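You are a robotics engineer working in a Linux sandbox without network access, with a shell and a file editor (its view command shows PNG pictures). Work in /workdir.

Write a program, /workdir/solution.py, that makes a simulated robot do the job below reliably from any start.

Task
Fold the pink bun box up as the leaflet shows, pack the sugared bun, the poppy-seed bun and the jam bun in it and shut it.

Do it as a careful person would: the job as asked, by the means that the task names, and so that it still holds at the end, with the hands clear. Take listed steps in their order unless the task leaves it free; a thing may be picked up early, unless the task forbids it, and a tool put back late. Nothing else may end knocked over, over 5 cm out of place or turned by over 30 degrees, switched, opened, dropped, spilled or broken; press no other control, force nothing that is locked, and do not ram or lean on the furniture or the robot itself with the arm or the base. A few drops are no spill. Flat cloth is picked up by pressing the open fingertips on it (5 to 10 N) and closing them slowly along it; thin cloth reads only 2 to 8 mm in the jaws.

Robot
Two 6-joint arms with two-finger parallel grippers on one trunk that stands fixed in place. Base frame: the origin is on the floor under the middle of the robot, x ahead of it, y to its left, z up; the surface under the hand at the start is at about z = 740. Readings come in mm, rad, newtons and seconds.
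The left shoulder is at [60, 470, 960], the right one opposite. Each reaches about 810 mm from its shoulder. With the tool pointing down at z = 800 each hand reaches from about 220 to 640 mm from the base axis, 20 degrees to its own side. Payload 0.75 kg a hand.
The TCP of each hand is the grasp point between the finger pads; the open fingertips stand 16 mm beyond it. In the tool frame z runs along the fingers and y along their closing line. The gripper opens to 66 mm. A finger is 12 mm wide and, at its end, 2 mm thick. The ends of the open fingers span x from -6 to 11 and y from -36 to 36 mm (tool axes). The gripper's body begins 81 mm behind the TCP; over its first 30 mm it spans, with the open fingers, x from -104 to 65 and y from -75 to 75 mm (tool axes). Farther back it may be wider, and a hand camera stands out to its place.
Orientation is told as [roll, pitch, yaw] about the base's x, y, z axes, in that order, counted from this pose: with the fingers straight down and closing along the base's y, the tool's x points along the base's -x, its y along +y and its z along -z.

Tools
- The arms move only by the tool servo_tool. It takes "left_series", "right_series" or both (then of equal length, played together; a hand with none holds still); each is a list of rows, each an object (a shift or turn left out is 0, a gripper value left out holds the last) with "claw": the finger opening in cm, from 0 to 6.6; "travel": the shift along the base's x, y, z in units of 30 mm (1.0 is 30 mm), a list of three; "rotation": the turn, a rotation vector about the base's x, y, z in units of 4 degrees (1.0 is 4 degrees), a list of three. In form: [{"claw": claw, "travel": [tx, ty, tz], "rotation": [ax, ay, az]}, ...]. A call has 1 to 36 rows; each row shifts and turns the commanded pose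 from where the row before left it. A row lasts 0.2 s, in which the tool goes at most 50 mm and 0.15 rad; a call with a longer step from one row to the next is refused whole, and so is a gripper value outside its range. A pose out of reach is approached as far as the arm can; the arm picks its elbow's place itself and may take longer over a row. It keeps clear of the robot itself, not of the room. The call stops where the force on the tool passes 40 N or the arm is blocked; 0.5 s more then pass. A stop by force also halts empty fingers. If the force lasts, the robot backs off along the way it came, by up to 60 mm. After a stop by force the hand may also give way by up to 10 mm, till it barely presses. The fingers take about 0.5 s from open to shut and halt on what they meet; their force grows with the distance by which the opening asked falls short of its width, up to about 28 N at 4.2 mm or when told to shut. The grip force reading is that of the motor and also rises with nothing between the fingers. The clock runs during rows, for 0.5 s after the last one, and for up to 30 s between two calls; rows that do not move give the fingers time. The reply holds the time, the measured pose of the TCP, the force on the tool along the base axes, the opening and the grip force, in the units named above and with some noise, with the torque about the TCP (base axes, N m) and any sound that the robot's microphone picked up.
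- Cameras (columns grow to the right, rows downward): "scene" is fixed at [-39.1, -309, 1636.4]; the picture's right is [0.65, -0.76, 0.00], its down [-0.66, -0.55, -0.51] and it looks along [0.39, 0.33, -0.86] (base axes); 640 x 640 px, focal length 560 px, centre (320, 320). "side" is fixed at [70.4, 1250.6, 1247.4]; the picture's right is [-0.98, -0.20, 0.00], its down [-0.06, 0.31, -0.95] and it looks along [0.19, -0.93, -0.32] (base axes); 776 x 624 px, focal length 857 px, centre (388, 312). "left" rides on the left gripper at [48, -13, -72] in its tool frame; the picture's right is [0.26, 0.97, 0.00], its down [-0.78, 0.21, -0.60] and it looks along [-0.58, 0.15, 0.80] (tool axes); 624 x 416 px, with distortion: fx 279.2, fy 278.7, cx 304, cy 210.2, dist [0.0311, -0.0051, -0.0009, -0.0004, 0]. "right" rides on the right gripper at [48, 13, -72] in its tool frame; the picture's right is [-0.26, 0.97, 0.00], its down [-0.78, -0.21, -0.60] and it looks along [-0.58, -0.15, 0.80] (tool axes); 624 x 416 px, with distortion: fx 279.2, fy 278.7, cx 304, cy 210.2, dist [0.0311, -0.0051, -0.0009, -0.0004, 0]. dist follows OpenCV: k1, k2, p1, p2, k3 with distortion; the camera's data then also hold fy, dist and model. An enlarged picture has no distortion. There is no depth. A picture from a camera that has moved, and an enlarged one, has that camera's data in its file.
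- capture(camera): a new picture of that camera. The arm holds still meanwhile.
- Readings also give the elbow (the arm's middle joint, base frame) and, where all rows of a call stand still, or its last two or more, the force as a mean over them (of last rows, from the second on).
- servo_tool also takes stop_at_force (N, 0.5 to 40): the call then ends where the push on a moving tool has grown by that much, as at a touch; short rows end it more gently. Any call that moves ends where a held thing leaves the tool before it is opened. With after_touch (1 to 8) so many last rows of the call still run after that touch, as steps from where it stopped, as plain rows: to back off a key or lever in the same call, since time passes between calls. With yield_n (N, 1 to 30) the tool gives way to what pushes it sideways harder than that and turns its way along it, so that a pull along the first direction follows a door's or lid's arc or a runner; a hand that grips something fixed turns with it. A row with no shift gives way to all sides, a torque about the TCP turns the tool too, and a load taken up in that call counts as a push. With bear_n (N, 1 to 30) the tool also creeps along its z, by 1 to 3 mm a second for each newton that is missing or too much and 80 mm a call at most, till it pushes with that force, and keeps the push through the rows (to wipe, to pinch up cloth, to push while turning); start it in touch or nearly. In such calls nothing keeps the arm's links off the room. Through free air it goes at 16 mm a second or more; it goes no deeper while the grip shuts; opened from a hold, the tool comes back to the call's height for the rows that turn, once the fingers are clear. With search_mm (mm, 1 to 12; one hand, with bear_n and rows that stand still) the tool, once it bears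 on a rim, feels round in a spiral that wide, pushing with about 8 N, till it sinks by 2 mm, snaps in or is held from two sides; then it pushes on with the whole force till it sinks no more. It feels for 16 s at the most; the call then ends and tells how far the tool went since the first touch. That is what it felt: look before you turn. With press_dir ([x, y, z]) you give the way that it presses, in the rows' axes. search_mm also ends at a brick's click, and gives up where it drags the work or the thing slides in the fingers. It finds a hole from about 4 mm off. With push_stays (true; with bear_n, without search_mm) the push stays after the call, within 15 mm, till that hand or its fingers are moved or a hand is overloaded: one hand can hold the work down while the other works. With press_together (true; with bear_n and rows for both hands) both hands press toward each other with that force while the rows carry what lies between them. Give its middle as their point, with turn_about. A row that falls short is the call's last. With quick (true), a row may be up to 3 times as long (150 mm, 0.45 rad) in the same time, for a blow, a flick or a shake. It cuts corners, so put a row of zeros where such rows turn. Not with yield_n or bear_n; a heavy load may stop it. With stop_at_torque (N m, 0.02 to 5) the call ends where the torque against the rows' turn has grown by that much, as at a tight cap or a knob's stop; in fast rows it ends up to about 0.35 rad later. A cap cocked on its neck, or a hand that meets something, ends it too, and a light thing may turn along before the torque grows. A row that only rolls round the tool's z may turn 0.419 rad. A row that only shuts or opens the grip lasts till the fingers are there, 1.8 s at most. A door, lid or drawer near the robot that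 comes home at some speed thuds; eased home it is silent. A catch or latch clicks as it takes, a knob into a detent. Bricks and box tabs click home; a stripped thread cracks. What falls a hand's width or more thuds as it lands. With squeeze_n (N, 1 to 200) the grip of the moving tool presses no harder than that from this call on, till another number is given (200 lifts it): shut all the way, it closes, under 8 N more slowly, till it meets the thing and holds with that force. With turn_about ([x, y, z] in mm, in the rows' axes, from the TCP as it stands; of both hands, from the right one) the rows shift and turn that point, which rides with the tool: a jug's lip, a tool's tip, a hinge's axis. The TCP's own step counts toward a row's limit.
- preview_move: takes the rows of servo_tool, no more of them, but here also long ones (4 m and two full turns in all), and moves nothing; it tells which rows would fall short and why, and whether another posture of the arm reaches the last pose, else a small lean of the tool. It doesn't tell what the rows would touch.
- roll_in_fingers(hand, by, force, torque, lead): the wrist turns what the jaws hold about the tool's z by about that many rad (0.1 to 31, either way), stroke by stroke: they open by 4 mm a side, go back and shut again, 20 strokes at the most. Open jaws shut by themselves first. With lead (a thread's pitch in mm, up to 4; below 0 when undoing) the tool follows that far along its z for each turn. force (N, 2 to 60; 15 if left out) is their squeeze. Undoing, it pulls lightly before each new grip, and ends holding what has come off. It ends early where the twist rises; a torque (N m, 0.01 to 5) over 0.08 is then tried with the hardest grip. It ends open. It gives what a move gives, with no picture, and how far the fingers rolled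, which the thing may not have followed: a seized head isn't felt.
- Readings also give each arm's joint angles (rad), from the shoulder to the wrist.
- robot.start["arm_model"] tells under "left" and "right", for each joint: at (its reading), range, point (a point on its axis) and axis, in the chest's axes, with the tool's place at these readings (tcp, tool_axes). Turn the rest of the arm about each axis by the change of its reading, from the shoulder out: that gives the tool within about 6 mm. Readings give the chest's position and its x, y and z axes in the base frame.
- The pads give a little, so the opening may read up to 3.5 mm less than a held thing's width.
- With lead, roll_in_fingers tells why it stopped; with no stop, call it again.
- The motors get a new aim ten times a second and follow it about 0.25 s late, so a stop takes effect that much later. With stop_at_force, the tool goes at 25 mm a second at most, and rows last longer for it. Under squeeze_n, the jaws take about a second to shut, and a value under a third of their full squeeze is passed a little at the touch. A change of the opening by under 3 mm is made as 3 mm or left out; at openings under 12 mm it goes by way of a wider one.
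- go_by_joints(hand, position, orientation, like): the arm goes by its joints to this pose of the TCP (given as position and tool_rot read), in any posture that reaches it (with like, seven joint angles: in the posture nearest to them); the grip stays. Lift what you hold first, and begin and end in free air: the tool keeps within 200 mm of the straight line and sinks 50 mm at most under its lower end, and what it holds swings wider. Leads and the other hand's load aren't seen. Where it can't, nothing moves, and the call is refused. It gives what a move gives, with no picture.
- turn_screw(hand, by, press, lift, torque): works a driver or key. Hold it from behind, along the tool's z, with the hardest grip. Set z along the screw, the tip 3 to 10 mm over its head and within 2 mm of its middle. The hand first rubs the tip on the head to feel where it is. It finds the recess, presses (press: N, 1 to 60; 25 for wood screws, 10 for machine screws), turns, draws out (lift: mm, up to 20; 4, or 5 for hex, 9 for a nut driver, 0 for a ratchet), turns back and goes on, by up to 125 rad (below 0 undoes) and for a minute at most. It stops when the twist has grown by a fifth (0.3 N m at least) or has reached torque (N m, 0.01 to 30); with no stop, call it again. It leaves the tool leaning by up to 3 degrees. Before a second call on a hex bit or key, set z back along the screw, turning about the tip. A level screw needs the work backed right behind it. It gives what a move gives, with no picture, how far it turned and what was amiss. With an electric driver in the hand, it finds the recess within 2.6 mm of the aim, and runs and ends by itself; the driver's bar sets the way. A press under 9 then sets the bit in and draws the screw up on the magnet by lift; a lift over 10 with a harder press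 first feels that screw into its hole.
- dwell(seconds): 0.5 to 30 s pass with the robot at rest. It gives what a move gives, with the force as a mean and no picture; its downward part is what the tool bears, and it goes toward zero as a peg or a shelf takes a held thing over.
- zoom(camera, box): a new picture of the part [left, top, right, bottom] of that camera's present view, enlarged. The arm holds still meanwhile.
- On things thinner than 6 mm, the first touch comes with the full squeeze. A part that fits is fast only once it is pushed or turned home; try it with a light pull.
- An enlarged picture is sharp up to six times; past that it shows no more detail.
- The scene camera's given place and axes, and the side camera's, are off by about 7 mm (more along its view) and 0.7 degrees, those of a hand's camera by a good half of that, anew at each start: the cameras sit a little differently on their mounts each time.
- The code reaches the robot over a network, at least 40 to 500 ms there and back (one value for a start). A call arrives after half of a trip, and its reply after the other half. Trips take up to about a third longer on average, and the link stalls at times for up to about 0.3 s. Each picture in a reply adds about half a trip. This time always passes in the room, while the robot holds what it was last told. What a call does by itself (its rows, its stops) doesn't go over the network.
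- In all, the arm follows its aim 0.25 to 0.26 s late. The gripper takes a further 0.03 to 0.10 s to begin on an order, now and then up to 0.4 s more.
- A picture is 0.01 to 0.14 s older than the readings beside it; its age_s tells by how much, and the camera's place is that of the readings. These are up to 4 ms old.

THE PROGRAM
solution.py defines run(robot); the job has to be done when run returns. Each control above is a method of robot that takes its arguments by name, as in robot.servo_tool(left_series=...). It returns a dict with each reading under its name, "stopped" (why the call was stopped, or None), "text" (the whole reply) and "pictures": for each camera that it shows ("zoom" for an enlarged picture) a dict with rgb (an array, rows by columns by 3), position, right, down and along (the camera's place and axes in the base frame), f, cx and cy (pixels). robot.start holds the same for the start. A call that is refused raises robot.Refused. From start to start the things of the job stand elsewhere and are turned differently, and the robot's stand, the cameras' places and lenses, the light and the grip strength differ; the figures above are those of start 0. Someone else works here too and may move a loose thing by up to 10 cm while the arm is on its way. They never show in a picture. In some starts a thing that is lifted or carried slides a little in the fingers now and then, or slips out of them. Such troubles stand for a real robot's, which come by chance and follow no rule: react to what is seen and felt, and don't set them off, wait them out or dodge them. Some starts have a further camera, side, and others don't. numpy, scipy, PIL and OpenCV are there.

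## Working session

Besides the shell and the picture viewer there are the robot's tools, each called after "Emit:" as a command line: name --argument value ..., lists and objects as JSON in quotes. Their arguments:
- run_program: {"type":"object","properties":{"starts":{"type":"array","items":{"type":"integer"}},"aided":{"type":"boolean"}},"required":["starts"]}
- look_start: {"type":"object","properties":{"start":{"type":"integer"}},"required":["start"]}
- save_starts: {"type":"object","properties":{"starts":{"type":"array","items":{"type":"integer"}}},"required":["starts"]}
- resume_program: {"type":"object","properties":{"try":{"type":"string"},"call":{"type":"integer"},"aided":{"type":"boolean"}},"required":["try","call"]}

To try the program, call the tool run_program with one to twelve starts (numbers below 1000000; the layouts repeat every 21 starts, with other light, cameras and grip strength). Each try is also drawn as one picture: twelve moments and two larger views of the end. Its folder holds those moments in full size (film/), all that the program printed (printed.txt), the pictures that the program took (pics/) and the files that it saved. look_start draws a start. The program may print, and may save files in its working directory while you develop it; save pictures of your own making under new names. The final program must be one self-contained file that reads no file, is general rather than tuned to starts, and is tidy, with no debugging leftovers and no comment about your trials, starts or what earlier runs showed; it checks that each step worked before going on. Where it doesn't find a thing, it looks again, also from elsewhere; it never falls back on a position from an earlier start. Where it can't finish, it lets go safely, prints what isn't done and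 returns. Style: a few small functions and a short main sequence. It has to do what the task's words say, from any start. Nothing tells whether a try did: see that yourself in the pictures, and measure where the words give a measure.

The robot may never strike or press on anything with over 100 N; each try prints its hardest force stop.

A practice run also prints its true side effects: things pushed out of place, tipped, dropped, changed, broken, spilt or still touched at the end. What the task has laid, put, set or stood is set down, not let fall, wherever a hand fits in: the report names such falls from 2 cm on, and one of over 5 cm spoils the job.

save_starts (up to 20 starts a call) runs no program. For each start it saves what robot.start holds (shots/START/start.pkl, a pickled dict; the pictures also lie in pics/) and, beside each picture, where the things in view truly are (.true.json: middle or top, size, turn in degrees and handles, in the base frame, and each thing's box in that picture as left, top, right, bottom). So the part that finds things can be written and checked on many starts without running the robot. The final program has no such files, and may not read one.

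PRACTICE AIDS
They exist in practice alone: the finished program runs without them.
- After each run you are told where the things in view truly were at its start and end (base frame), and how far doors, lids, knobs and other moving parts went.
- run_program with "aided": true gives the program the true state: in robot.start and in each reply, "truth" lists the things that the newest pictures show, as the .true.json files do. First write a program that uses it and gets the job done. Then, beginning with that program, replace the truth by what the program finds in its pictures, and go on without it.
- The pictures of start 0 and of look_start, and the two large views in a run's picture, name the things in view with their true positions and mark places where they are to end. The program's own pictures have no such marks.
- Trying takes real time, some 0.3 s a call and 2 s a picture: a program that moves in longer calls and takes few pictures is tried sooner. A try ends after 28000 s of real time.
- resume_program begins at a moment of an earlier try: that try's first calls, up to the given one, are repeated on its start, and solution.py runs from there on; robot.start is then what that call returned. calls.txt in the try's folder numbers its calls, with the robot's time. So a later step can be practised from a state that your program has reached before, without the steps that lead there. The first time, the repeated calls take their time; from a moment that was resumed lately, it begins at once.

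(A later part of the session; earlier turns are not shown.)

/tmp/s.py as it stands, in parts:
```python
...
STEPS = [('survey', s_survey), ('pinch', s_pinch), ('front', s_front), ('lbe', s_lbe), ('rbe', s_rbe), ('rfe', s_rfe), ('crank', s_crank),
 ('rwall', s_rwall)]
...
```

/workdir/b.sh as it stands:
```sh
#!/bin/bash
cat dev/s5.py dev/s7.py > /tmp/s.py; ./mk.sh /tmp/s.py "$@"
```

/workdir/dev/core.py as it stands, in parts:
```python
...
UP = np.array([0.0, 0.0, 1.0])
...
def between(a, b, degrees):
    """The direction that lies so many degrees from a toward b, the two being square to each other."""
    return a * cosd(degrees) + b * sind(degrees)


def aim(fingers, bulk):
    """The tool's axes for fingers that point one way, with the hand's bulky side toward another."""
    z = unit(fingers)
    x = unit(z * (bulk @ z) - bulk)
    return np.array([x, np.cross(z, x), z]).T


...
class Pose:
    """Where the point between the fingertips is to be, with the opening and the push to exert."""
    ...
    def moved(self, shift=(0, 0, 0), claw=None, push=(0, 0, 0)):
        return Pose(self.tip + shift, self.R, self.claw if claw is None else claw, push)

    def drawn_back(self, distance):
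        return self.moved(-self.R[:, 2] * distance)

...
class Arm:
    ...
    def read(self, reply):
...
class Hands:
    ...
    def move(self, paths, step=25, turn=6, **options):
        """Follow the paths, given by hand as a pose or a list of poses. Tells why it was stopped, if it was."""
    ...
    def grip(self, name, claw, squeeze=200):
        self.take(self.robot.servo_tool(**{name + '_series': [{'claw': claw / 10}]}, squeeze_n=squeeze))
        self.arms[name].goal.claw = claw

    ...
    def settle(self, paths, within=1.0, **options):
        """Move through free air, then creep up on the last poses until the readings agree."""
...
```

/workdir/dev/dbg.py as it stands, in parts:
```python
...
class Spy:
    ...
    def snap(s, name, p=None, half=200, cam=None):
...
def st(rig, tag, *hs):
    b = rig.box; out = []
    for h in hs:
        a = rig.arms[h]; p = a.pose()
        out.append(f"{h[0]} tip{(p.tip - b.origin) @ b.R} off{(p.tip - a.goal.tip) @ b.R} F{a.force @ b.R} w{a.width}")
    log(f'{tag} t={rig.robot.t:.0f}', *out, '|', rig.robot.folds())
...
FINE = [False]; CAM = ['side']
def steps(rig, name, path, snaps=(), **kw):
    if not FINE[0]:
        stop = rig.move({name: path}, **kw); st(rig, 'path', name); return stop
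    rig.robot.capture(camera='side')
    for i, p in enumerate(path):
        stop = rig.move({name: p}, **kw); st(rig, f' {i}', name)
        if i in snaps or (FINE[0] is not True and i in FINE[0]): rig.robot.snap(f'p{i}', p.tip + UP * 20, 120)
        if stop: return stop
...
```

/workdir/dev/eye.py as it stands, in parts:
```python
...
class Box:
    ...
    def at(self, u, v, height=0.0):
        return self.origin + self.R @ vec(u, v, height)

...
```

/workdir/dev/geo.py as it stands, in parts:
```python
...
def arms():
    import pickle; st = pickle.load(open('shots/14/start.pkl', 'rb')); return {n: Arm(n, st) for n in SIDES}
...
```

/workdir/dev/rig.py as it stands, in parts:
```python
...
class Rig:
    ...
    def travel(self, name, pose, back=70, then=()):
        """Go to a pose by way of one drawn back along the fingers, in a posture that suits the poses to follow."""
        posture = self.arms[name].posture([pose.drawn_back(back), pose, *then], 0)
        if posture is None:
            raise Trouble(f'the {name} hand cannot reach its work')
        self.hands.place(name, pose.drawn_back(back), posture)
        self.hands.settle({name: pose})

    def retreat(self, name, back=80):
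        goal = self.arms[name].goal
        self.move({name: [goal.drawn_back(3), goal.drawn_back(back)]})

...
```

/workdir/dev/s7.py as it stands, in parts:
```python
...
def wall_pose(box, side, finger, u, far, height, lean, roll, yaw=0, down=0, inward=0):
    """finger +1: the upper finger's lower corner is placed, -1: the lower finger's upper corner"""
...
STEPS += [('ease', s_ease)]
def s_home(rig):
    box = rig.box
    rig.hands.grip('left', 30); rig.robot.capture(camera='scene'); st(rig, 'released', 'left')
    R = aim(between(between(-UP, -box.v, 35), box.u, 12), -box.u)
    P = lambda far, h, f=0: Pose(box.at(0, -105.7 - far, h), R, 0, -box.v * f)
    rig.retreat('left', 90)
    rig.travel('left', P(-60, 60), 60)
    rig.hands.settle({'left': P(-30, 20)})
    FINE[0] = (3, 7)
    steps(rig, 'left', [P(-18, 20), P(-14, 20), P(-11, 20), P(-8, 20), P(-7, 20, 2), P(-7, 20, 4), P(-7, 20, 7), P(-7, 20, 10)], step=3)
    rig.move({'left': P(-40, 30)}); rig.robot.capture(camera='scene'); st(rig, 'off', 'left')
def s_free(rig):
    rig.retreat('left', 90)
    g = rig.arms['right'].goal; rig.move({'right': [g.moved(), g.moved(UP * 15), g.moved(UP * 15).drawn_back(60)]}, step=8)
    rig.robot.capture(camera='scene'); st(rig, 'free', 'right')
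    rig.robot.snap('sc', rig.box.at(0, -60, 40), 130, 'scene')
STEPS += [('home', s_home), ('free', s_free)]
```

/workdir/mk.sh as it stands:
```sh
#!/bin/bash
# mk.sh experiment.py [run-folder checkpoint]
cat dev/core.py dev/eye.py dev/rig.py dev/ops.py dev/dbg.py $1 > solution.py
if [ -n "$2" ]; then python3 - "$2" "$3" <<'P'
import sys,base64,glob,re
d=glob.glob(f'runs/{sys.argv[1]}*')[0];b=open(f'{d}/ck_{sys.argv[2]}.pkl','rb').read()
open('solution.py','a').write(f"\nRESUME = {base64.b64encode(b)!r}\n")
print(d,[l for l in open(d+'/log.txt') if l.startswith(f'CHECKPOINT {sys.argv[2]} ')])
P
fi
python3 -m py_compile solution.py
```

```bash
cd /workdir && cat dev/rig.py dev/ops.py dev/dbg.py dev/s5.py
```

```text
# ---------------------------------------------------------------- moving about the box

OTHER = {'left': 'right', 'right': 'left'}


class Rig:
    """The hands and the eyes, with the moves that all steps share."""

    def __init__(self, robot):
        self.robot, self.hands = robot, Hands(robot)
        self.arms, self.move, self.eyes = self.hands.arms, self.hands.move, Eyes(self.hands)

    @property
    def box(self):
        return self.eyes.box

    def travel(self, name, pose, back=70, then=()):
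        """Go to a pose by way of one drawn back along the fingers, in a posture that suits the poses to follow."""
        posture = self.arms[name].posture([pose.drawn_back(back), pose, *then], 0)
        if posture is None:
            raise Trouble(f'the {name} hand cannot reach its work')
        self.hands.place(name, pose.drawn_back(back), posture)
        self.hands.settle({name: pose})

    def retreat(self, name, back=80):
        goal = self.arms[name].goal
        self.move({name: [goal.drawn_back(3), goal.drawn_back(back)]})

    def park(self, name):
        self.hands.place(name, Pose(vec(270, 400 * SIDES[name], 1020), DOWNWARD))

    def first_in_reach(self, name, paths):
        """The first of the paths that the arm can follow."""
        for index, path in enumerate(paths):
            if self.arms[name].reaches([path[0].drawn_back(70)] + path):
                return index
        raise Trouble(f'the {name} hand cannot reach its work')

    def look(self, name):
        picture = self.eyes.shoot(name)
        found = self.eyes.track(picture)
        dbg_look(self, picture, found)
        return found

    def locate(self, name):
        """Look at the box, and search for it if it is not where it was."""
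        if self.look(name):
            return
        pictures = [self.eyes.shoot(name), self.eyes.shoot('scene')]
        self.eyes.search(pictures, 112, 40)
        if not self.eyes.track(pictures[0]):
            raise Trouble('the box is not to be seen')

    def pressing(self, name, box, u, v):
        """The pose in which a hand presses on the flat card, leaning to its own side."""
        inward = -SIDES[name] * box.v
        return Pose(box.at(u, v, CARD + 2.7), aim(between(-UP, inward, 33), inward), 14)

    def hold(self, name, u=22, v=84, push=18):
        pose = self.pressing(name, self.box, u, v * SIDES[name])
        self.travel(name, pose.moved(UP * 6))
        self.move({name: pose.moved(push=-UP * push)}, step=3)

    def drag(self, place, push=7):
        """Slide the box to a place with a hand on either end."""
        start, spots = self.box, {}
        for name, s in SIDES.items():
            options = [(30, v * s) for v in (84, 135, 200, 0)]
            paths = [[self.pressing(name, box, *spot) for box in (start, Box(place, start.angles))] for spot in options]
            spots[name] = options[self.first_in_reach(name, paths)]
            self.travel(name, self.pressing(name, start, *spots[name]).moved(UP * 6))

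        def poses(where, height, force):
            return {name: self.pressing(name, Box(where, start.angles), *spot).moved(UP * height, push=-UP * force)
                    for name, spot in spots.items()}

        def line():
            left, right = (arm.pose().tip for arm in self.arms.values())
            return (left + right) / 2, np.degrees(np.arctan2(*(left - right)[1::-1]))

        self.move(poses(start.place, 0, push), step=3)
        (middle, heading), reached, target = line(), start.place, vec(*place)
        for _ in range(3):
            way = [poses(reached + (target - reached) * k / 6, 0, push) for k in range(1, 7)]
            self.move({name: [step[name] for step in way] for name in spots}, step=8, turn=2)
            now, turn = line()[0], line()[1] - heading
            reached = np.r_[(now + about(UP, turn) @ (start.origin - middle))[:2], start.place[2] + turn]
            log('drag', reached, self.robot.folds())
            if (np.abs(place - reached) < (5, 5, 2)).all():
                break
            target = target + (place - reached)
        self.move(poses(reached, 8, 0))
        self.move({name: pose.drawn_back(90) for name, pose in poses(reached, 8, 0).items()})
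        self.eyes.forget(PLACE, vec(6, 6, 3), reached)
        for name in SIDES:
            self.locate(name)


def survey(rig):
    """Find the blank, and look at it from several sides with each hand to learn where the hands truly are."""
    eyes = rig.eyes
    pictures = [Picture(rig.robot.start['pictures'][name], name, rig.arms.get(name)) for name in ('left', 'right', 'scene')]
    for picture in pictures[:2]:
        eyes.find_fingers(picture, 66)
    eyes.x[PLACE] = 380, 150, 0
    eyes.search(pictures, 256, 64)
    for picture in pictures:
        eyes.track(picture)
    rig.park('right')
    for name, arm in rig.arms.items():
        for u, v, height, swing, lean in ((-90, 0, 170, -25, 10), (-40, 90, 110, -60, 0), (-60, -60, 90, 3, 25),
                                          (-110, 20, 60, -25, 0), (60, 40, 130, -35, -15)):
            spot = rig.box.at(u, v * arm.side, height)
            out = unit((spot - arm.shoulder) * [1, 1, 0])
            views = [[Pose(spot - out * back, about(np.cross(out, UP), lean + min(back / 4, 20))
                           @ about(UP, swing * arm.side) @ DOWNWARD, 66)] for back in range(0, 400, 20)]
            rig.move({name: views[rig.first_in_reach(name, views)]}, step=45, turn=8)
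            rig.look(name)
        rig.park(name)


# ---------------------------------------------------------------- folding

def pinch_path(box, edge, out, bulk, tilt, top):
    """One pad finds a flat flap's edge while the other fingertip presses on the card; then the hand rocks back."""
    out, bulk = box.R @ out, box.R @ bulk

    def tilted(angle):
        return between(out, UP, angle) * 33, aim(between(-UP, out, angle), bulk)

    def finding(angle, gap, height=0, down=0, inward=0):
        half, R = tilted(angle)
        return Pose(box.at(*edge, height) + out * gap - half, R, 66, -UP * down - out * inward)

    def rocking(angle):
        half, R = tilted(angle)
        return Pose(box.at(*edge, CARD) - out * 67 + half, R, 52, -UP * 22)

    return ([finding(-4, 4, 12), finding(-4, 4, 5), finding(-4, 3, 0, 3), finding(-4, -1, 0, 3, 2),
             finding(tilt, -1, 0, 3, 1), finding(tilt, -1, 0, 22)],
            [rocking(angle) for angle in np.arange(tilt + 0.5, 3, 0.5)], [rocking(angle) for angle in np.linspace(6, top, 5)])


def pinch_up(rig, name, crease, edge, bulk, top):
    """Raise a flap's edge off the table."""
    out, arm = PANELS[crease][2], rig.arms[name]
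    rig.travel(name, pinch_path(rig.box, edge, out, bulk, 0, top)[0][0])
    for tilt in (-1.2, -0.6, -1.8, -1.2):
        rig.locate(name)
        find, lift, rock = pinch_path(rig.box, edge, out, bulk, tilt, top)
        rig.hands.settle({name: find[1]})
        rig.move({name: find[2:]}, step=2)
        rig.hands.grip(name, 52, 6); st(rig, 'squeezed', name)
        rig.move({name: lift})
        held = arm.width > 56
        if held:
            rig.move({name: rock}, turn=4, squeeze_n=12); st(rig, 'rocked', name)
            rig.hands.wait(2)
        rig.hands.grip(name, 66)
        rig.move({name: [arm.goal.moved(UP * 8 + rig.box.R @ out * 8), find[0].moved(UP * 40)]})
        rig.eyes.expect(crease, held * (top * 0.55 - 4), 6)
        rig.eyes.loosen(4, 2)
        rig.locate(name); st(rig, 'free', name)
        if rig.box.angles[crease] > 4:
            return
        rig.move({name: find[0]})
    raise Trouble(f'the {crease} does not come up')


def sweep_path(box, crease, edge, bulk, end, leans, pitch):
    """One pad takes a flap's raised edge along and lays the flap over."""
    _, at, out, _ = PANELS[crease]
    length, start = (vec(*edge, 0) - at) @ out, box.angles[crease]
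    hinge, out, bulk = box.at(*(edge - out[:2] * length), CARD / 2), box.R @ out, box.R @ bulk
    below = min((length * sind(start) - 0.5) / sind(84 - leans[0]), 0.3 * length)

    def pad(angle, gap=0, press=0, height=0):
        lean = np.interp(angle, (50, 178), leans)
        R = aim(between(between(-UP, -out, lean), bulk, pitch), bulk)
        outer, along = R[:, 1] * np.sign(R[:, 1] @ out), between(out, UP, angle)
        depth = np.interp(angle, (50 - leans[0], 80 - leans[0], 178), (below, 0.3 * length, 0.42 * length))
        point = hinge + along * length - between(out, UP, max(angle, 84 - lean)) * depth + out * gap
        point[2] = max(point[2], TABLE + 4.9 * abs(R[2, 0]) + 2.3 * abs(outer[2]) + CARD * 2 * angle / 180) + height
        claw = np.interp(angle, (90, 140), (66, 36))
        return Pose(point - outer * claw / 2, R, claw, -along * press)

    return [pad(start, 7, 0, 10), pad(start, 6)] + [pad(a, 0, np.interp(a, (40, 70), (3, 0))) for a in np.linspace(start, end, 14)]


def sweep_over(rig, name, crease, edge, bulk, end=178, hold=1):
    options = (((2, 2), 0), ((2, 30), 0), ((14, 30), 0), ((14, 30), 20), ((20, 45), 22), ((28, 48), 30))
    if crease != 'front':
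        options = options[2:]
    choice = options[rig.first_in_reach(name, [sweep_path(rig.box, crease, edge, bulk, end, *option) for option in options])]
    rig.travel(name, sweep_path(rig.box, crease, edge, bulk, end, *choice)[0])
    rig.locate(name)
    path = sweep_path(rig.box, crease, edge, bulk, end, *choice); log(choice)
    rig.hands.settle({name: path[1]})
    steps(rig, name, path[2:], step=8)
    rig.hands.wait(hold)
    rig.move({name: [pose.moved(UP * 3) for pose in path[:6:-1]] + [path[6].moved(UP * 50)]}, step=15)
    rig.eyes.expect(crease, 90, 8)
    rig.eyes.loosen(2, 1)
    rig.look(name); st(rig, 'done', name)


def straddle(leading, trailing, R):
    """The pose with one pad at a point, and the other so far from it along the closing line (a vector)."""
    return Pose(leading + trailing / 2, R, np.linalg.norm(trailing))


def roll_path(hinge, out, inward, fingers, bulk, radius):
    """One finger sweeps a standing flap round its crease while the other backs the panel that bears it."""
    R = aim(fingers, bulk)
    path = []
    for angle in (-55, -20, 10, 40, 70, 100, 125, 145, 160, 168):
        point = between(out, inward, angle) * radius
        behind = np.interp(angle, (100, 160, 176), (14, 4, 1))
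        path.append(straddle(hinge + point, -inward * max(point @ inward + behind, 2), R))
    return path


def clamp_pose(box, name):
    inward = -SIDES[name] * box.v
    wall = between(-box.u, UP, box.angles['front'])
    return Pose(box.on('front', -53.5 - 36, 58 * SIDES[name]), aim(between(-wall, inward, 33), inward), 30)


def clamp_front(rig, name):
    """Take the standing front wall between the fingers and press it on the table."""
    rig.travel(name, clamp_pose(rig.box, name).drawn_back(45))
    rig.locate(name)
    pose = clamp_pose(rig.box, name)
    rig.hands.settle({name: pose})
    rig.hands.grip(name, 0)
    rig.move({name: pose.moved(claw=0, push=-UP * 10)}); st(rig, 'clamped', name)


def roll_ear(rig, side):
    def paths():
        box = rig.box
        out, inward = box.v * SIDES[side], box.turns[NAMES.index('front')][:, 2]
        hinge = box.on('front', -53.5 - 28, 103.5 * SIDES[side])
        return [roll_path(hinge, out, inward, between(-between(-box.u, UP, box.angles['front']), -out, lean), -out, 29)
                for lean in (28, 38)]

    choice = rig.first_in_reach(side, paths())
    rig.travel(side, paths()[choice][0].drawn_back(45))
    rig.locate(side)
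    path = paths()[choice]; log(choice)
    rig.hands.settle({side: path[0]})
    steps(rig, side, path[1:], step=10)
    rig.move({side: [path[-1].moved(rig.box.u * 20, 66), path[-1].moved(rig.box.u * 20 + UP * 60, 66)]})
    rig.eyes.expect(f'{side} front ear', 92, 8)
    rig.eyes.loosen(2, 1)
    rig.look(side); st(rig, 'done', side)


def crank_path(box, end=87):
    """The jaws hold the left back ear and carry it round the back wall's crease, pressing the box on the table."""
    def pose(angle, press):
        point = box.folded({'back': angle, 'left back ear': 90}).on('left back ear', 53.5 + 9, 103.5 + 40)
        R = aim(between(-UP, box.u, np.interp(angle, (0, 56, 75), (-32, 24, 26))), -box.u)
        return Pose(point, R, 0, -UP * press - box.u * np.interp(angle, (0, 8, 30), (0, 4, 0)))

    return [pose(angle, np.interp(angle, (0, 8, 30, 60, 82, 91), (12, 22, 12, 9, 9, 9))) for angle in np.linspace(0, end, 12)]


def raise_back(rig):
    rig.travel('left', crank_path(rig.box)[0].moved(UP * 45, 50), 15)
    rig.locate('left')
    path = crank_path(rig.box)
    rig.hands.settle({'left': [path[0].moved(UP * 30, 36), path[0].moved(claw=30)]})
    rig.hands.grip('left', 0); st(rig, 'gripped', 'left')
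    steps(rig, 'left', path, step=4)
    rig.eyes.expect('left back ear', 90, 3)
    rig.eyes.expect('back', 90, 3)
    rig.eyes.loosen(3, 2)


# How a side wall is rolled: the leading fingertip (outward from the crease, height), lean, pitch and opening.
WALL_ROLL = [(136, 16, 25, 0, 2), (135, 4, 25, 0, 2), (124, 4, 25, 0, 2), (120, 16, 25, 0, 2), (114, 30, 25, 3, 2), (98, 50, 25, 6, 2),
             (82, 56, 25, 8, 2), (72, 12, 25, 10, 12), (62, 26, 25, 14, 12), (50, 38, 25, 18, 12), (35, 48, 25, 23, 12), (18, 54, 25, 28, 12),
             (3, 58, 28, 31, 12), (-6, 77, 32, 32, 18), (-18, 76, 32, 33, 24), (-20, 66, 28, 34, 25), (-19, 56, 22, 35, 22),
             (-16, 46, 15, 36, 18), (-13, 34, 8, 37, 14), (-11, 24, 4, 38, 12)]


def wall_path(box, side):
    out, path = box.v * SIDES[side], []
    for far, height, lean, pitch, claw in WALL_ROLL:
        R = aim(between(between(-UP, -out, lean), box.u, pitch), box.u)
        path.append(straddle(box.at(8, 105.7 * SIDES[side], height) + out * far, between(out, -UP, lean) * claw, R))
    return path


def roll_wall(rig, side):
    rig.travel(side, wall_path(rig.box, side)[0].moved(UP * 60, 66), 30)
    rig.locate(side)
    path = wall_path(rig.box, side)
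    rig.hands.settle({side: [path[0].moved(UP * 30), path[1]]})
    steps(rig, side, path[2:], step=8, turn=4)
    rig.hands.grip(side, 0); st(rig, 'shut', side)


# ---------------------------------------------------------------- dev only
import pickle, time
from PIL import Image
np.set_printoptions(precision=1, suppress=True, linewidth=220)
LOG = open('log.txt', 'w')
def log(*a): print(*a, file=LOG, flush=True)
QUIET = ('.png', 'stops so far', 'stopped in row', 'taken', 'joints allow', 'of its own')
SHORT = {'front wall': 'front', 'back wall': 'back', 'tuck flap': 'tuck'}
SHOW = []
class Spy:
    """Wraps the robot, keeps the truth."""
    def __init__(s, robot):
        s._r = robot; s.start = robot.start; s.Refused = robot.Refused; s.truth = {}; s.n = 0; s.calls = 0; s.t = 0; s.fresh = []; s.note(robot.start)
    def note(s, r):
        s.t = r.get('time', s.t)
        if 'truth' in r: s.fresh = []
        for t in r.get('truth', []):
            k = t['name'].replace('pink bun box', '').strip() or 'box'
            k = SHORT.get(k, k).replace('outer wall', 'outer').replace('wall top', 'top').replace('inner wall', 'inner').replace('lid wing', 'wing')
            s.truth[k] = t; s.fresh.append(k)
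        for l in r.get('text', '').split('\n'):
            if l.strip() and not l.startswith(('left_', 'right_', 'time', 'chest', 'truth', '[', '{')) and not any(w in l for w in QUIET) or any(w in l.lower() for w in ('click', 'sound', 'hear')): log('  TEXT', s.t, l[:300])
        for k in r:
            if not k.startswith(('left', 'right', 'chest', 'time', 'text', 'truth', 'pictures', 'stopped', 'arm_model', 'taken')) and 'times' not in k: log('  KEY', k, str(r[k])[:100])
        if r.get('stopped'): log('  STOP', s.t, str(r['stopped'])[:150])
        if 'left_position' in r: s.last = r
        return r
    def __getattr__(s, k):
        def f(**kw):
            s.calls += 1
            return s.note(getattr(s._r, k)(**kw))
        return f
    def folds(s):
        b = s.truth.get('box')
        if not b: return ''
        ab = lambda k: ''.join(w[0] for w in k.split()) if ' ' in k else k
        return f"{b['centre']} {b['yaw'] + 90:.0f} t{b['tilt']} " + ' '.join(f"{ab(k)}{'' if k in s.fresh else '?'}={s.truth[k]['now']:.0f}" for k in CREASES if k in s.truth and abs(s.truth[k]['now']) > 0.6 and (not SHOW or any(w in k for w in SHOW)))
    def save(s, name, rgb):
        s.n += 1; Image.fromarray(rgb).save(f'v{s.n:02d}_{name}.png')
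    def snap(s, name, p=None, half=200, cam=None):
        cam = cam or CAM[0]
        c = s.start['pictures'].get(cam) if 'pictures' in s.start else None
        if c is None:
            if not hasattr(s, '_' + cam) or callable(getattr(s, '_' + cam)): s.__dict__['_' + cam] = s.capture(camera=cam)['pictures'][cam]
            c = s.__dict__['_' + cam]
        d = np.array(p) - c['position']; z = d @ c['along']; k = half * c['f'] / z; Hh, W = c['rgb'].shape[:2]
        u, v = c['cx'] + c['f'] * (d @ c['right']) / z, c['cy'] + c['f'] * (d @ c['down']) / z
        b = [int(max(0, u - k)), int(max(0, v - k * .75)), int(min(W, u + k)), int(min(Hh, v + k * .75))]
        s.save(name, s.zoom(camera=cam, box=b)['pictures']['zoom']['rgb'])
def overlay(E, pic):
    im = pic.rgb.copy(); box = E.box; view = E.view(pic)
    for i, (_, _, _, o) in enumerate(PANELS.values()):
        P = box.points(np.full(len(o), i), np.c_[o, np.zeros(len(o))])
        if ((P - view[0]) @ view[1][:, 2]).min() > 20: cv2.polylines(im, [np.round(pic.project(P, view) * 8).astype(np.int32)], True, (0, 255, 255), 1, cv2.LINE_AA, 3)
    return im
def st(rig, tag, *hs):
    b = rig.box; out = []
    for h in hs:
        a = rig.arms[h]; p = a.pose()
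        out.append(f"{h[0]} tip{(p.tip - b.origin) @ b.R} off{(p.tip - a.goal.tip) @ b.R} F{a.force @ b.R} w{a.width}")
    log(f'{tag} t={rig.robot.t:.0f}', *out, '|', rig.robot.folds())
SAVE_LOOKS = [False]
def ab(k): return ''.join(w[0] for w in k.split()) if ' ' in k else k
def dbg_look(rig, pic, found):
    if not found or SAVE_LOOKS[0]:
        b = rig.box
        log('   look', pic.camera, found, rig.eyes.good, '/', rig.eyes.shown, b.place, ' '.join(f'{ab(k)}={a:.0f}' for k, a in b.angles.items() if abs(a) > 1.5))
        if not found or SAVE_LOOKS[0] > 1: rig.robot.save('look', overlay(rig.eyes, pic))
FINE = [False]; CAM = ['side']
def steps(rig, name, path, snaps=(), **kw):
    if not FINE[0]:
        stop = rig.move({name: path}, **kw); st(rig, 'path', name); return stop
    rig.robot.capture(camera='side')
    for i, p in enumerate(path):
        stop = rig.move({name: p}, **kw); st(rig, f' {i}', name)
        if i in snaps or (FINE[0] is not True and i in FINE[0]): rig.robot.snap(f'p{i}', p.tip + UP * 20, 120)
        if stop: return stop
def cheat(rig):
    for c in ('scene', 'side'): rig.robot.capture(camera=c)
    T = rig.robot.truth
    for k in CREASES:
        if k in T and abs(T[k]['now'] - rig.box.angles[k]) > 4: rig.eyes.expect(k, T[k]['now'], 1.5)
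    b = T['box']; p = vec(*b['centre'][:2], b['yaw'] + 90)
    if np.abs(p - rig.box.place).max() > 4: log('CHEAT place', p, rig.box.place); rig.eyes.forget(PLACE, vec(2, 2, 1), p)
    log('TRUE', rig.robot.folds())
def checkpoint(rig, name):
    cheat(rig)
    rig.hands.take(rig.robot.dwell(seconds=0.5))
    state = dict(name=name, calls=rig.robot.calls, eyes={k: v for k, v in vars(rig.eyes).items() if k not in ('hands', 'robot')}, truth=rig.robot.truth,
                 rig={k: v for k, v in vars(rig).items() if k not in ('hands', 'robot', 'arms', 'move', 'eyes')},
                 arms={n: {**vars(a), 'goal': vars(a.goal)} for n, a in rig.arms.items()})
    pickle.dump(state, open(f'ck_{name}.pkl', 'wb')); log('CHECKPOINT', name, rig.robot.calls)
def stages(robot, steps, until=None):
    import base64, traceback
    robot = Spy(robot); rig = Rig(robot); names = [n for n, _ in steps]; first = 0
    if RESUME:
        state = pickle.loads(base64.b64decode(RESUME)); first = names.index(state['name']) + 1
        vars(rig.eyes).update(state['eyes']); vars(rig).update(state['rig']); robot.calls = state['calls']; robot.truth = state['truth']
        for n, a in rig.arms.items(): vars(a).update(state['arms'][n]); a.goal = Pose(**a.goal)
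    try:
        for n, f in steps[first:]:
            log('==', n); f(rig); checkpoint(rig, n)
            if n == until: break
    except Exception:
        log(traceback.format_exc()[-700:])
        try: robot.snap('fail', rig.box.at(0, 0, 70), 260)
        except Exception: pass
    return rig
RESUME = None

X, Y = vec(1, 0, 0), vec(0, 1, 0)
def s_survey(rig):
    survey(rig)
    for _ in range(2):
        if abs(rig.box.place[2]) > 4 or abs(rig.box.place[1] - Y0) > 10: rig.drag(vec(345, Y0, 0)); st(rig, 'dragged', 'left')
    rig.park('right')
def s_pinch(rig):
    SAVE_LOOKS[0] = 1
    pinch_up(rig, 'left', 'left inner', (0, 231), X, 35)
    pinch_up(rig, 'left', 'left back ear', (79, 151.8), X, 38)
    pinch_up(rig, 'left', 'right back ear', (79, -151.8), X, 38)
    pinch_up(rig, 'left', 'right inner', (0, -231), X, 35)
    pinch_up(rig, 'left', 'front', (-114.7, 22), Y, 28)
def s_front(rig):
    SAVE_LOOKS[0] = 1
    rig.hold('right', 26, 76, 26)
    sweep_over(rig, 'left', 'front', (-114.7, 22), Y, 150, 8)
def s_lbe(rig):
    sweep_over(rig, 'left', 'left back ear', (79, 151.8), X)
def s_rbe(rig):
    SAVE_LOOKS[0] = 1
    rig.retreat('right'); rig.retreat('left', 30)
    rig.hold('left', 26, 76, 26)
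    sweep_over(rig, 'right', 'right back ear', (79, -151.8), X)
def s_rfe(rig):
    SAVE_LOOKS[0] = 1
    rig.retreat('right', 60); rig.retreat('left', 90)
    clamp_front(rig, 'left')
    roll_ear(rig, 'right')
def s_crank(rig):
    rig.hands.grip('left', 30); rig.retreat('left'); rig.park('right')
    raise_back(rig)
def s_rwall(rig):
    FINE[0] = (11, 14, 16)
    CAM[0] = 'scene'
    assert rig.robot.truth['back']['now'] > 80
    roll_wall(rig, 'right')
    rig.robot.snap('right', rig.box.at(0, 0, 60), 200)
Y0 = 190
STEPS = [('survey', s_survey), ('pinch', s_pinch), ('front', s_front), ('lbe', s_lbe), ('rbe', s_rbe), ('rfe', s_rfe), ('crank', s_crank),
 ('rwall', s_rwall)]
def run(robot):
    stages(robot, STEPS)
```

```bash
cd /workdir && ls runs/061* runs/061*/film | head -60; cat runs/061*/log.txt | cut -c1-220 | tail -30; ls pics start0/pics
```

```text
runs/061_start10:
calls.txt
ck_free.pkl
ck_home.pkl
film
film.png
log.txt
pics
printed.txt
solution.py
v01_p3.png
v02_p7.png
v03_sc.png

runs/061_start10/film:
00_551s.png
01_568s.png
02_568s.png
03_596s.png
04_596s.png
05_596s.png
06_604s.png
07_604s.png
08_604s.png
09_605s.png
10_605s.png
11_607s.png
== home
released t=567 l tip[  8.3 105.    5.2] off[-1.3  0.8 -2.8] F[0.6 0.2 1.7] w30.0 | [358.0, 198.0, 741.0] -3 t0 back?=85 lbe=87 rw=-1 rbe=90 rfe=89 ro=89 rt=91 ri=76
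 0 t=584 l tip[ -0.9 -85.3  17.9] off[-0.9  2.4 -2.1] F[-0.  -1.1 -2. ] w0.0 | [358.0, 198.0, 741.0] -3 t0 back=85 lbe=87 rw=-1 rbe=89 rfe=89 ro=89 rt=96 ri=70
 1 t=585 l tip[  1.1 -87.   17.6] off[ 1.1  4.7 -2.4] F[-0.5  2.8 -1.1] w0.0 | [358.0, 198.0, 741.0] -3 t0 back=85 lbe=87 rw=-1 rbe=89 rfe=89 ro=89 rt=96 ri=70
 2 t=587 l tip[  3.5 -87.4  17.4] off[ 3.5  7.3 -2.6] F[-1.2  5.8  1.6] w0.0 | [358.0, 198.0, 741.0] -3 t0 back=85 lbe=87 rw=-1 rbe=89 rfe=89 ro=89 rt=96 ri=70
 3 t=588 l tip[  5.  -87.9  17.9] off[ 5.   9.8 -2.1] F[-2.4  7.1  2. ] w0.0 | [359.0, 197.0, 741.0] -4 t0 back=85 lbe=87 rw=-1 rbe=89 rfe=89 ro=89 rt=96 ri=70
 4 t=590 l tip[  5.7 -89.7  17.9] off[ 5.7  9.  -2.1] F[-0.8  8.8  3.1] w0.0 | [362.0, 195.0, 741.0] -5 t0 back=85 lbe=87 rw=-1 rbe=89 rfe=89 ro=89 rt=96 ri=70
 5 t=591 l tip[  6.1 -90.8  18.8] off[ 6.1  7.9 -1.2] F[-0.1  9.7  1.2] w0.0 | [364.0, 194.0, 741.0] -6 t0 back=85 lbe=87 rw=-1 rbe=89 rfe=89 ro=89 rt=96 ri=70
 6 t=592 l tip[  5.5 -93.5  19.8] off[ 5.5  5.2 -0.2] F[ 1.7  9.2 -0.9] w0.0 | [369.0, 191.0, 741.0] -9 t0 back=85 lbe=87 rw=-1 rbe=89 rfe=89 ro=89 rt=96 ri=70
 7 t=594 l tip[  5.5 -93.7  20. ] off[ 5.5  5.  -0. ] F[ 2.9 11.1 -0.7] w0.0 | [369.0, 191.0, 741.0] -9 t0 back=85 lbe=87 rw=-1 rbe=89 rfe=89 ro=89 rt=96 ri=70
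off t=596 l tip[ -0.6 -68.7  29.1] off[-0.6 -3.  -0.9] F[ 1.9 -2.8 -1.8] w0.0 | [368.0, 191.0, 741.0] -9 t0 back=85 lbe=87 rw=-1 rbe=89 rfe=89 ro=89 rt=96 ri=69
CHEAT place [368. 191.  -9.] [358.9 197.7  -3.8]
TRUE [368.0, 191.0, 741.0] -9 t0 back=85 lbe=87 rw=-1 rbe=89 rfe=89 ro=89 rt=96 ri=69
CHECKPOINT home 405
== free
free t=604 r tip[ -17.3 -153.3   84. ] off[-1.6  1.1 -1. ] F[ 0.5 -0.   0. ] w63.6 | [366.0, 193.0, 741.0] -8 t0 back=74 lbe=87 rw=-1 rbe=89 rfe=89 ro=88 rt=51 ri=71
TRUE [366.0, 193.0, 741.0] -8 t0 back=74 lbe=87 rw=-1 rbe=89 rfe=89 ro=88 rt=51 ri=71
CHECKPOINT free 413
pics:
a.png
all.png
b.png
leaf.png

start0/pics:
000_left.json
000_left.png
000_right.json
000_right.png
000_scene.json
000_scene.png
000_side.json
000_side.png
```

View /workdir/runs/061_start10/v03_sc.png

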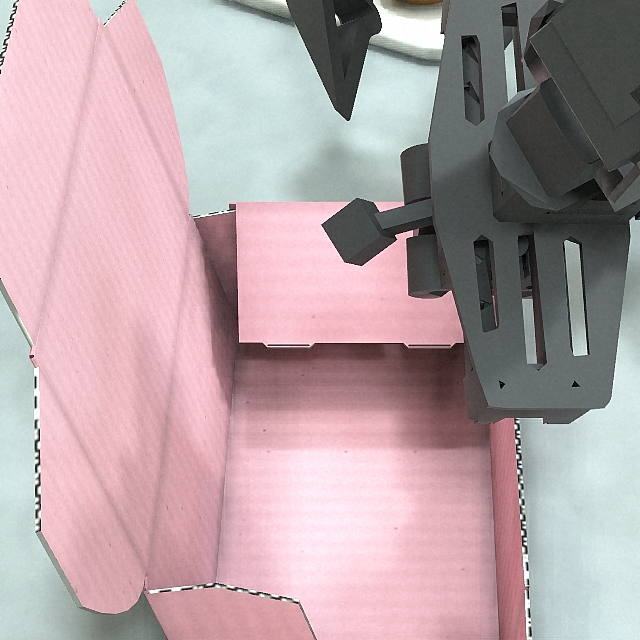

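View /workdir/pics/leaf.png

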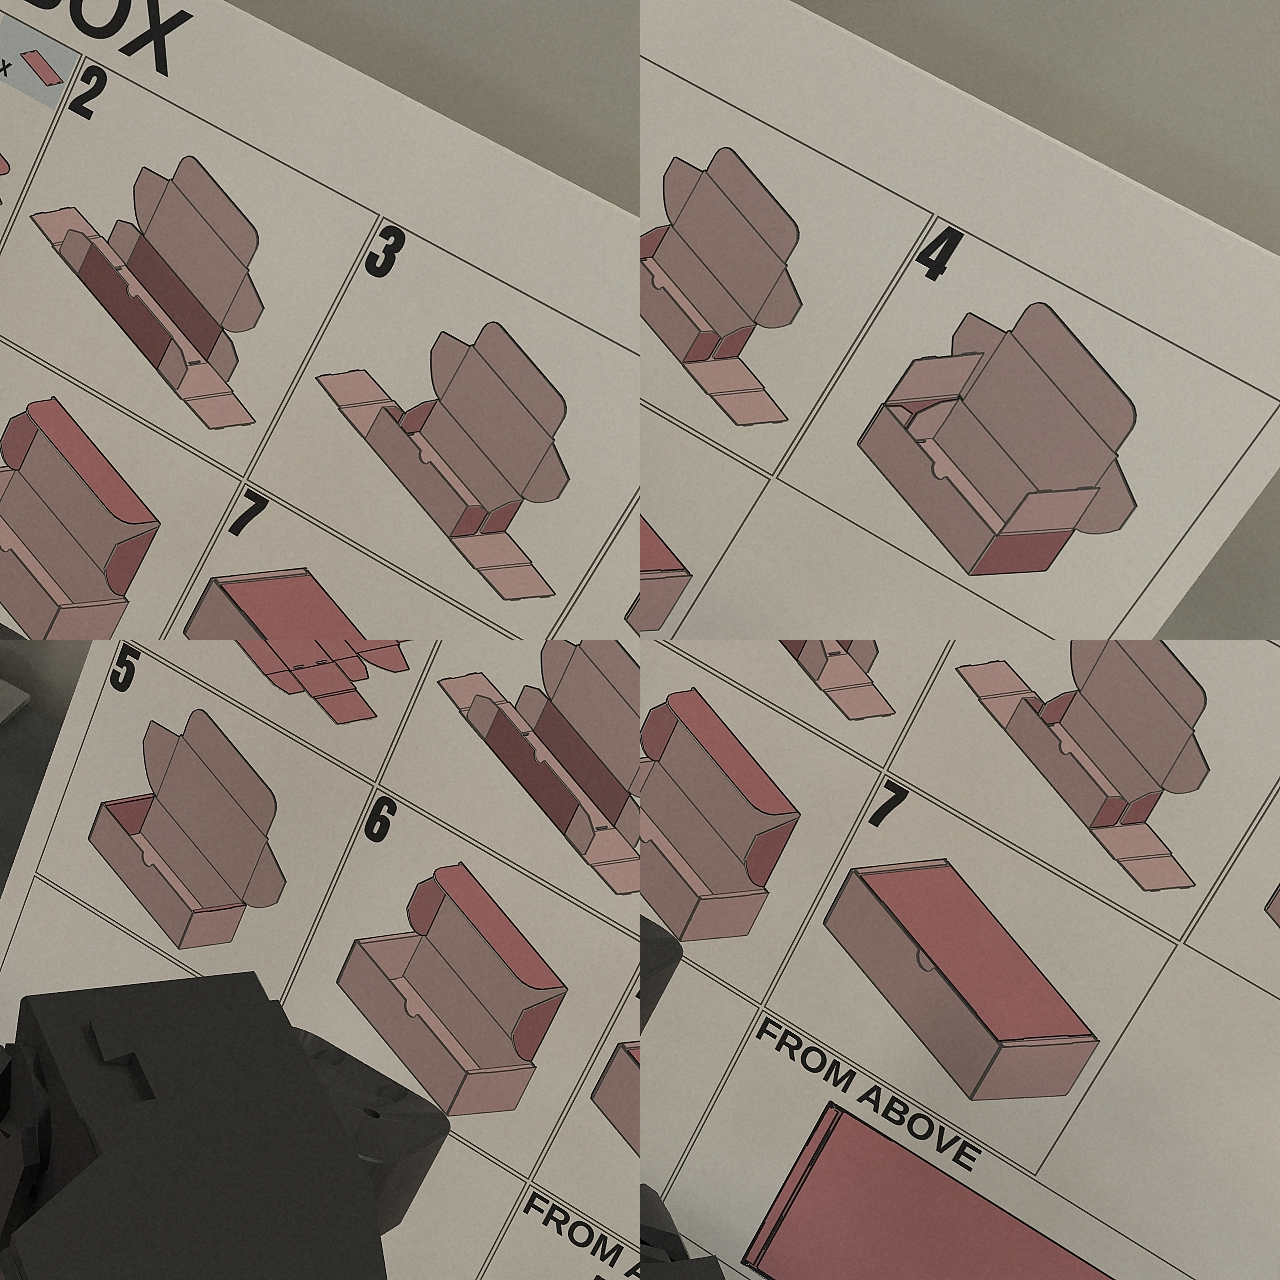

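```bash
cd /workdir && ls shots/10 shots/10/pics; python3 - <<'E'
import json,glob,pickle,numpy as np
f=glob.glob('shots/10/**/*scene*.true.json',recursive=True)[0]
T=json.load(open(f))
T=T if isinstance(T,list) else T.get('things',T)
for t in T:
    if any(w in t['name'] for w in ('right outer','right wall','right inner','right back ear')) or t['name']=='pink bun box': print(json.dumps(t)[:700])
s=pickle.load(open('runs/061_start10/ck_free.pkl','rb'))
for k in ('box','right outer','right top','right inner','right back ear','right front ear','back','front'): print(k,{a:b for a,b in s['truth'][k].items() if a not in('name','box')})
E
grep -n "PANELS" -A32 dev/eye.py | head -60
```

```text
shots/10:
pics
start.pkl

shots/10/pics:
000_left.json
000_left.png
000_left.true.json
000_right.json
000_right.png
000_right.true.json
000_scene.json
000_scene.png
000_scene.true.json
000_side.json
000_side.png
000_side.true.json
{"name": "pink bun box", "centre": [320.0, 189.0, 741.0], "size": [211.0, 107.0, 2.0], "yaw": -112.0, "tilt": 0, "foot_top_z": [740.0, 742.0], "box": [288, 356, 399, 477]}
{"name": "pink bun box right inner wall", "centre": [244.0, 1.0, 741.0], "handles": [[235.0, -20.0, 741.0]], "moves": "turns", "axis": [-0.93, 0.37, 0.0], "pivot": [255.0, 29.0, 741.0], "now": 0.0, "shut_open": [90.0, 0.0], "box": [340, 309, 407, 340]}
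{"name": "pink bun box right outer wall", "centre": [269.0, 62.0, 741.0], "moves": "turns", "axis": [-0.93, 0.37, 0.0], "pivot": [281.0, 91.0, 741.0], "now": -0.0, "shut_open": [90.0, 0.0], "box": [329, 332, 405, 367]}
{"name": "pink bun box right wall top", "centre": [256.0, 31.0, 741.0], "moves": "turns", "axis": [-0.93, 0.37, 0.0], "pivot": [257.0, 34.0, 741.0], "now": 0.0, "shut_open": [90.0, 0.0], "box": [340, 330, 404, 342]}
{"name": "pink bun box right back ear", "centre": [349.0, 40.0, 741.0], "handles": [[339.0, 25.0, 741.0]], "moves": "turns", "axis": [-0.93, 0.37, 0.0], "pivot": [360.0, 61.0, 741.0], "now": 0.0, "shut_open": [90.0, 0.0], "box": [290, 333, 334, 357]}
box {'centre': [366.0, 193.0, 741.0], 'size': [211.0, 107.0, 2.0], 'yaw': -98.0, 'tilt': 0, 'foot_top_z': [740.0, 742.0]}
right outer {'centre': [352.0, 87.0, 772.0], 'moves': 'turns', 'axis': [-0.99, 0.13, 0.0], 'pivot': [352.0, 88.0, 741.0], 'now': 88.1, 'shut_open': [90.0, 0.0]}
right top {'centre': [352.0, 88.0, 805.0], 'moves': 'turns', 'axis': [-0.99, 0.13, 0.0], 'pivot': [351.0, 86.0, 803.0], 'now': 51.1, 'shut_open': [90.0, 0.0]}
right inner {'centre': [355.0, 116.0, 791.0], 'handles': [[358.0, 135.0, 779.0]], 'moves': 'turns', 'axis': [-0.99, 0.13, 0.0], 'pivot': [352.0, 90.0, 806.0], 'now': 71.3, 'shut_open': [90.0, 0.0]}
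right back ear {'centre': [391.0, 85.0, 776.0], 'handles': [[372.0, 87.0, 777.0]], 'moves': 'turns', 'axis': [-0.27, 0.04, -0.96], 'pivot': [414.0, 82.0, 771.0], 'now': 88.9, 'shut_open': [90.0, 0.0]}
right front ear {'centre': [319.0, 94.0, 772.0], 'handles': [[337.0, 92.0, 770.0]], 'moves': 'turns', 'axis': [-0.09, 0.01, 1.0], 'pivot': [296.0, 98.0, 772.0], 'now': 89.2, 'shut_open': [90.0, 0.0]}
back {'centre': [427.0, 185.0, 771.0], 'moves': 'turns', 'axis': [-0.13, -0.99, 0.0], 'pivot': [419.0, 186.0, 741.0], 'now': 74.1, 'shut_open': [90.0, 0.0]}
front {'centre': [310.0, 200.0, 772.0], 'moves': 'turns', 'axis': [0.13, 0.99, 0.0], 'pivot': [313.0, 200.0, 741.0], 'now': 84.6, 'shut_open': [90.0, 0.0]}
7:MIDDLE_PANELS = {
8-    'base': (None, (0, 0), (1, 0), [(53.5, 0), (53.5, 105.7), (-53.5, 105.7), (-53.5, 0)]),
9-    'front': ('base', (-53.5, 0), (-1, 0), [(-53.5, 0), (-53.5, 103.5), (-114.7, 103.5), (-114.7, 10.6), (-111, 9.9),
10-                                            (-107.3, 7.5), (-104.9, 4), (-104.1, 0)]),
11-    'back': ('base', (53.5, 0), (1, 0), [(115.4, 0), (115.4, 103.5), (53.5, 103.5), (53.5, 0)]),
12-    'lid': ('back', (115.4, 0), (1, 0), [(220, 0), (220, 98), (115.4, 98), (115.4, 0)]),
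13-    'tuck': ('lid', (220, 0), (1, 0), [(276, 0), (276, 73), (274.4, 80.5), (269.5, 87), (262.5, 91.3), (255, 93),
14-                                       (220, 93), (220, 0)]),
15-}
16:SIDE_PANELS = {
17-    'wing': ('lid', 98, [(215, 98), (195.5, 150.6), (162.3, 150.6), (149, 142.6), (137.5, 133.5), (128.2, 123.5),
18-                         (121.8, 113.5), (118.9, 106), (117, 98)]),
19-    'back ear': ('back', 103.5, [(113.4, 103.5), (112, 126.5), (97.5, 151.8), (61, 151.8), (55.3, 148.5), (55.3, 103.5)]),
20-    'front ear': ('front', 103.5, [(-55.3, 103.5), (-55.3, 148.5), (-61, 151.8), (-97.5, 151.8), (-112, 126.5),
21-                                   (-113.4, 103.5)]),
22-    'outer': ('base', 105.7, [(53.8, 105.7), (53.8, 167.8), (-53.8, 167.8), (-53.8, 105.7)]),
23-    'top': ('outer', 167.8, [(51, 167.8), (51, 172.9), (-51, 172.9), (-51, 167.8)]),
24-    'inner': ('top', 172.9, [(50.8, 172.9), (48, 231), (38, 231), (36.5, 232.8), (20, 232.8), (18, 231), (-18, 231),
25-                             (-20, 232.8), (-36.5, 232.8), (-38, 231), (-48, 231), (-50.8, 172.9)]),
26-}
27-SIDES = {'left': 1, 'right': -1}
28-CARD = 1.8
29-
30-
31-def panel_table():
32-    panels = {name: (parent, vec(*at, 0), vec(*out, 0), np.array(half + [(u, -v) for u, v in half[-2:0:-1]], float))
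33:              for name, (parent, at, out, half) in MIDDLE_PANELS.items()}
34-    for side, s in SIDES.items():
35:        for name, (parent, v, outline) in SIDE_PANELS.items():
36:            parent = parent if parent in MIDDLE_PANELS else f'{side} {parent}'
37-            panels[f'{side} {name}'] = parent, vec(0, v * s, 0), vec(0, s, 0), (np.array(outline) * [1, s])[::s]
38-    return panels
39-
40-
41:PANELS = panel_table()
42:NAMES = list(PANELS)
43-CREASES = NAMES[1:]
44-
45-
46-def outline_samples(spacing=4.0):
47-    """Points along all panels' outlines: their panel, place and outward direction."""
48-    samples = []
49:    for index, (_, _, _, outline) in enumerate(PANELS.values()):
50-        for a, b in zip(outline, np.roll(outline, -1, 0)):
51-            count = max(1, int(np.linalg.norm(b - a) / spacing))
52-            out = unit(vec(b[1] - a[1], a[0] - b[0], 0))
53-            samples += [(index, np.r_[a + (b - a) * (k + 0.5) / count, 0], out) for k in range(count)]
54-    return [np.array(column) for column in zip(*samples)]
55-
56-
57-def panel_masks():
58:    masks = np.zeros((len(PANELS), 600, 600), np.uint8)
59:    for mask, (_, _, _, outline) in zip(masks, PANELS.values()):
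60-        cv2.fillPoly(mask, [np.round((outline + 300) * 8).astype(np.int32)], 1, shift=3)
61-    return masks.astype(bool)
62-
63-
64-EDGE_PANEL, EDGE_POINT, EDGE_OUT = outline_samples()
65-MASKS = panel_masks()
66-
```

```bash
cd /workdir && python3 - <<'E'
s=open('dev/s7.py').read()
i=s.index('def s_home(rig):')
s=s[:i]+'''def s_home(rig):
    box = rig.box; CAM[0] = 'scene'
    rig.hands.grip('left', 30); rig.robot.capture(camera='scene'); st(rig, 'released', 'left')
    R = aim(between(between(-UP, -box.v, 35), box.u, 12), -box.u)
    P = lambda far, h, f=0: Pose(box.at(0, -105.7 - far, h), R, 0, -box.v * f)
    rig.retreat('left', 90)
    rig.travel('left', P(-60, 60), 60)
    rig.hands.settle({'left': P(-30, 20)})
    FINE[0] = True
    steps(rig, 'right', [wall_pose(box, 'right', 1, *r) for r in [(-38, -13, 63, 70, 60, 12, 14, 0), (-38, -12, 65, 70, 60, 8, 8, 0), (-38, -11, 66, 70, 60, 5, 5, 0)]], step=3)
    FINE[0] = (5,)
    steps(rig, 'left', [P(-22, 20), P(-18, 20), P(-14, 20), P(-11, 20), P(-8, 20), P(-7, 20, 1)], step=3)
def s_click(rig):
    box = rig.box; CAM[0] = 'scene'
    FINE[0] = (4,)
    steps(rig, 'right', [wall_pose(box, 'right', 1, *r) for r in [(-38, -11, 65, 70, 60, 7, 10, 1), (-38, -12, 64, 70, 60, 9, 15, 2), (-38, -12, 63, 70, 60, 11, 20, 2), (-38, -13, 62, 70, 60, 12, 24, 2), (-38, -13, 62, 70, 60, 12, 28, 1)]], step=3)
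    g = rig.arms['left'].goal
    rig.move({'left': g.moved(box.v * 30 + UP * 10)}); rig.robot.capture(camera='scene'); st(rig, 'off', 'left')
def s_free(rig):
    rig.retreat('left', 90)
    g = rig.arms['right'].goal; rig.move({'right': [g.moved(), g.moved(UP * 15), g.moved(UP * 15).drawn_back(60)]}, step=8)
    rig.robot.capture(camera='scene'); st(rig, 'free', 'right')
    rig.robot.snap('sc', rig.box.at(0, -60, 40), 130, 'scene')
STEPS += [('home', s_home), ('click', s_click), ('free', s_free)]
'''
open('dev/s7.py','w').write(s)
E
./b.sh 060 ease
```

```text
runs/060_start10 ['CHECKPOINT ease 377\n']
```

Emit:
resume_program --try "060_start10" --call 377 --aided true

```text
start 10: the program ran to its end; ended at 614 s after 43 calls; force stops 0; side effects: none; picture: runs/062_start10/film.png
truly, at the start (base frame, mm): pink bun box middle [320.0, 189.0, 741.0], turned -112.0 degrees; sugared bun middle [425.0, -267.0, 762.0], turned -126.0 degrees; pink bun box inside top [324.0, 188.0, 742.0], turned -112.0 degrees; poppy-seed bun middle [357.0, -216.0, 762.0], turned -57.0 degrees; jam bun middle [289.0, -165.0, 762.0], turned 14.0 degrees; bun platter middle [357.0, -216.0, 745.0], turned 54.0 degrees; pink bun box right inner wall middle [244.0, 1.0, 741.0], turned to 0.0 degrees (shut 90.0, open 0.0); pink bun box right outer wall middle [269.0, 62.0, 741.0], turned to -0.0 degrees (shut 90.0, open 0.0); pink bun box right front ear middle [196.0, 102.0, 741.0], turned to -0.0 degrees (shut 90.0, open 0.0); pink bun box right wall top middle [256.0, 31.0, 741.0], turned to 0.0 degrees (shut 90.0, open 0.0); pink bun box right back ear middle [349.0, 40.0, 741.0], turned to 0.0 degrees (shut 90.0, open 0.0); pink bun box front wall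 middle [242.0, 221.0, 741.0], turned to 0.0 degrees (shut 90.0, open 0.0); pink bun box right lid wing middle [432.0, 14.0, 741.0], turned to 0.0 degrees (shut 90.0, open 0.0); pink bun box back wall middle [399.0, 157.0, 741.0], turned to -0.0 degrees (shut 90.0, open 0.0); pink bun box lid middle [476.0, 126.0, 741.0], turned to -0.0 degrees (shut 90.0, open 0.0); pink bun box left front ear middle [291.0, 338.0, 741.0], turned to -0.0 degrees (shut 90.0, open 0.0)
truly, at the end (base frame, mm): pink bun box middle [357.0, 195.0, 741.0], turned -93.0 degrees; sugared bun middle [425.0, -267.0, 762.0], turned -126.0 degrees; pink bun box inside top [361.0, 195.0, 742.0], turned -93.0 degrees; poppy-seed bun middle [357.0, -216.0, 762.0], turned -57.0 degrees; jam bun middle [289.0, -165.0, 762.0], turned 14.0 degrees; pink bun box right wall top middle [352.0, 90.0, 805.0], turned to 51.4 degrees (shut 90.0, open 0.0); pink bun box right front ear middle [319.0, 93.0, 773.0], turned to 89.3 degrees (shut 90.0, open 0.0); pink bun box right outer wall middle [352.0, 89.0, 772.0], turned to 88.7 degrees (shut 90.0, open 0.0); pink bun box front wall middle [300.0, 198.0, 772.0], turned to 84.0 degrees (shut 90.0, open 0.0); pink bun box right inner wall middle [353.0, 112.0, 784.0], turned to 87.5 degrees (shut 90.0, open 0.0); pink bun box lid middle [436.0, 191.0, 852.0], turned to -0.3 degrees (shut 90.0, open 0.0); pink bun box right back ear middle [389.0, 90.0, 775.0], turned to 89.1 degrees (shut 90.0, open 0.0); pink bun box right lid wing middle [431.0, 71.0, 853.0], turned to -1.1 degrees (shut 90.0, open 0.0); pink bun box back wall middle [417.0, 192.0, 771.0], turned to 77.0 degrees (shut 90.0, open 0.0); pink bun box tuck flap middle [455.0, 191.0, 931.0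], turned to -0.0 degrees (shut 90.0, open 0.0); pink bun box left back ear middle [399.0, 298.0, 775.0], turned to 87.1 degrees (shut 90.0, open 0.0)
truly, parts that move: pink bun box right inner wall turns from 90 (shut) to 0 (open) degrees: 0 at the start, 0 to 112.7 on the way, 87.5 at the end; pink bun box right outer wall turns from 90 (shut) to 0 (open) degrees: -0 at the start, -0 to 90.4 on the way, 88.7 at the end; pink bun box right front ear turns from 90 (shut) to 0 (open) degrees: -0 at the start, -0 to 89.9 on the way, 89.3 at the end; pink bun box right wall top turns from 90 (shut) to 0 (open) degrees: 0 at the start, 0 to 94.3 on the way, 51.4 at the end; pink bun box right back ear turns from 90 (shut) to 0 (open) degrees: 0 at the start, 0 to 91.4 on the way, 89.1 at the end; pink bun box front wall turns from 90 (shut) to 0 (open) degrees: 0 at the start, 0 to 84.7 on the way, 84 at the end; pink bun box right lid wing turns from 90 (shut) to 0 (open) degrees: 0 at the start, -1.1 to 0 on the way, -1.1 at the end; pink bun box back wall turns from 90 (shut) to 0 (open) degrees: -0 at the start, -0 to 84.6 on the way, 77 at the end
```

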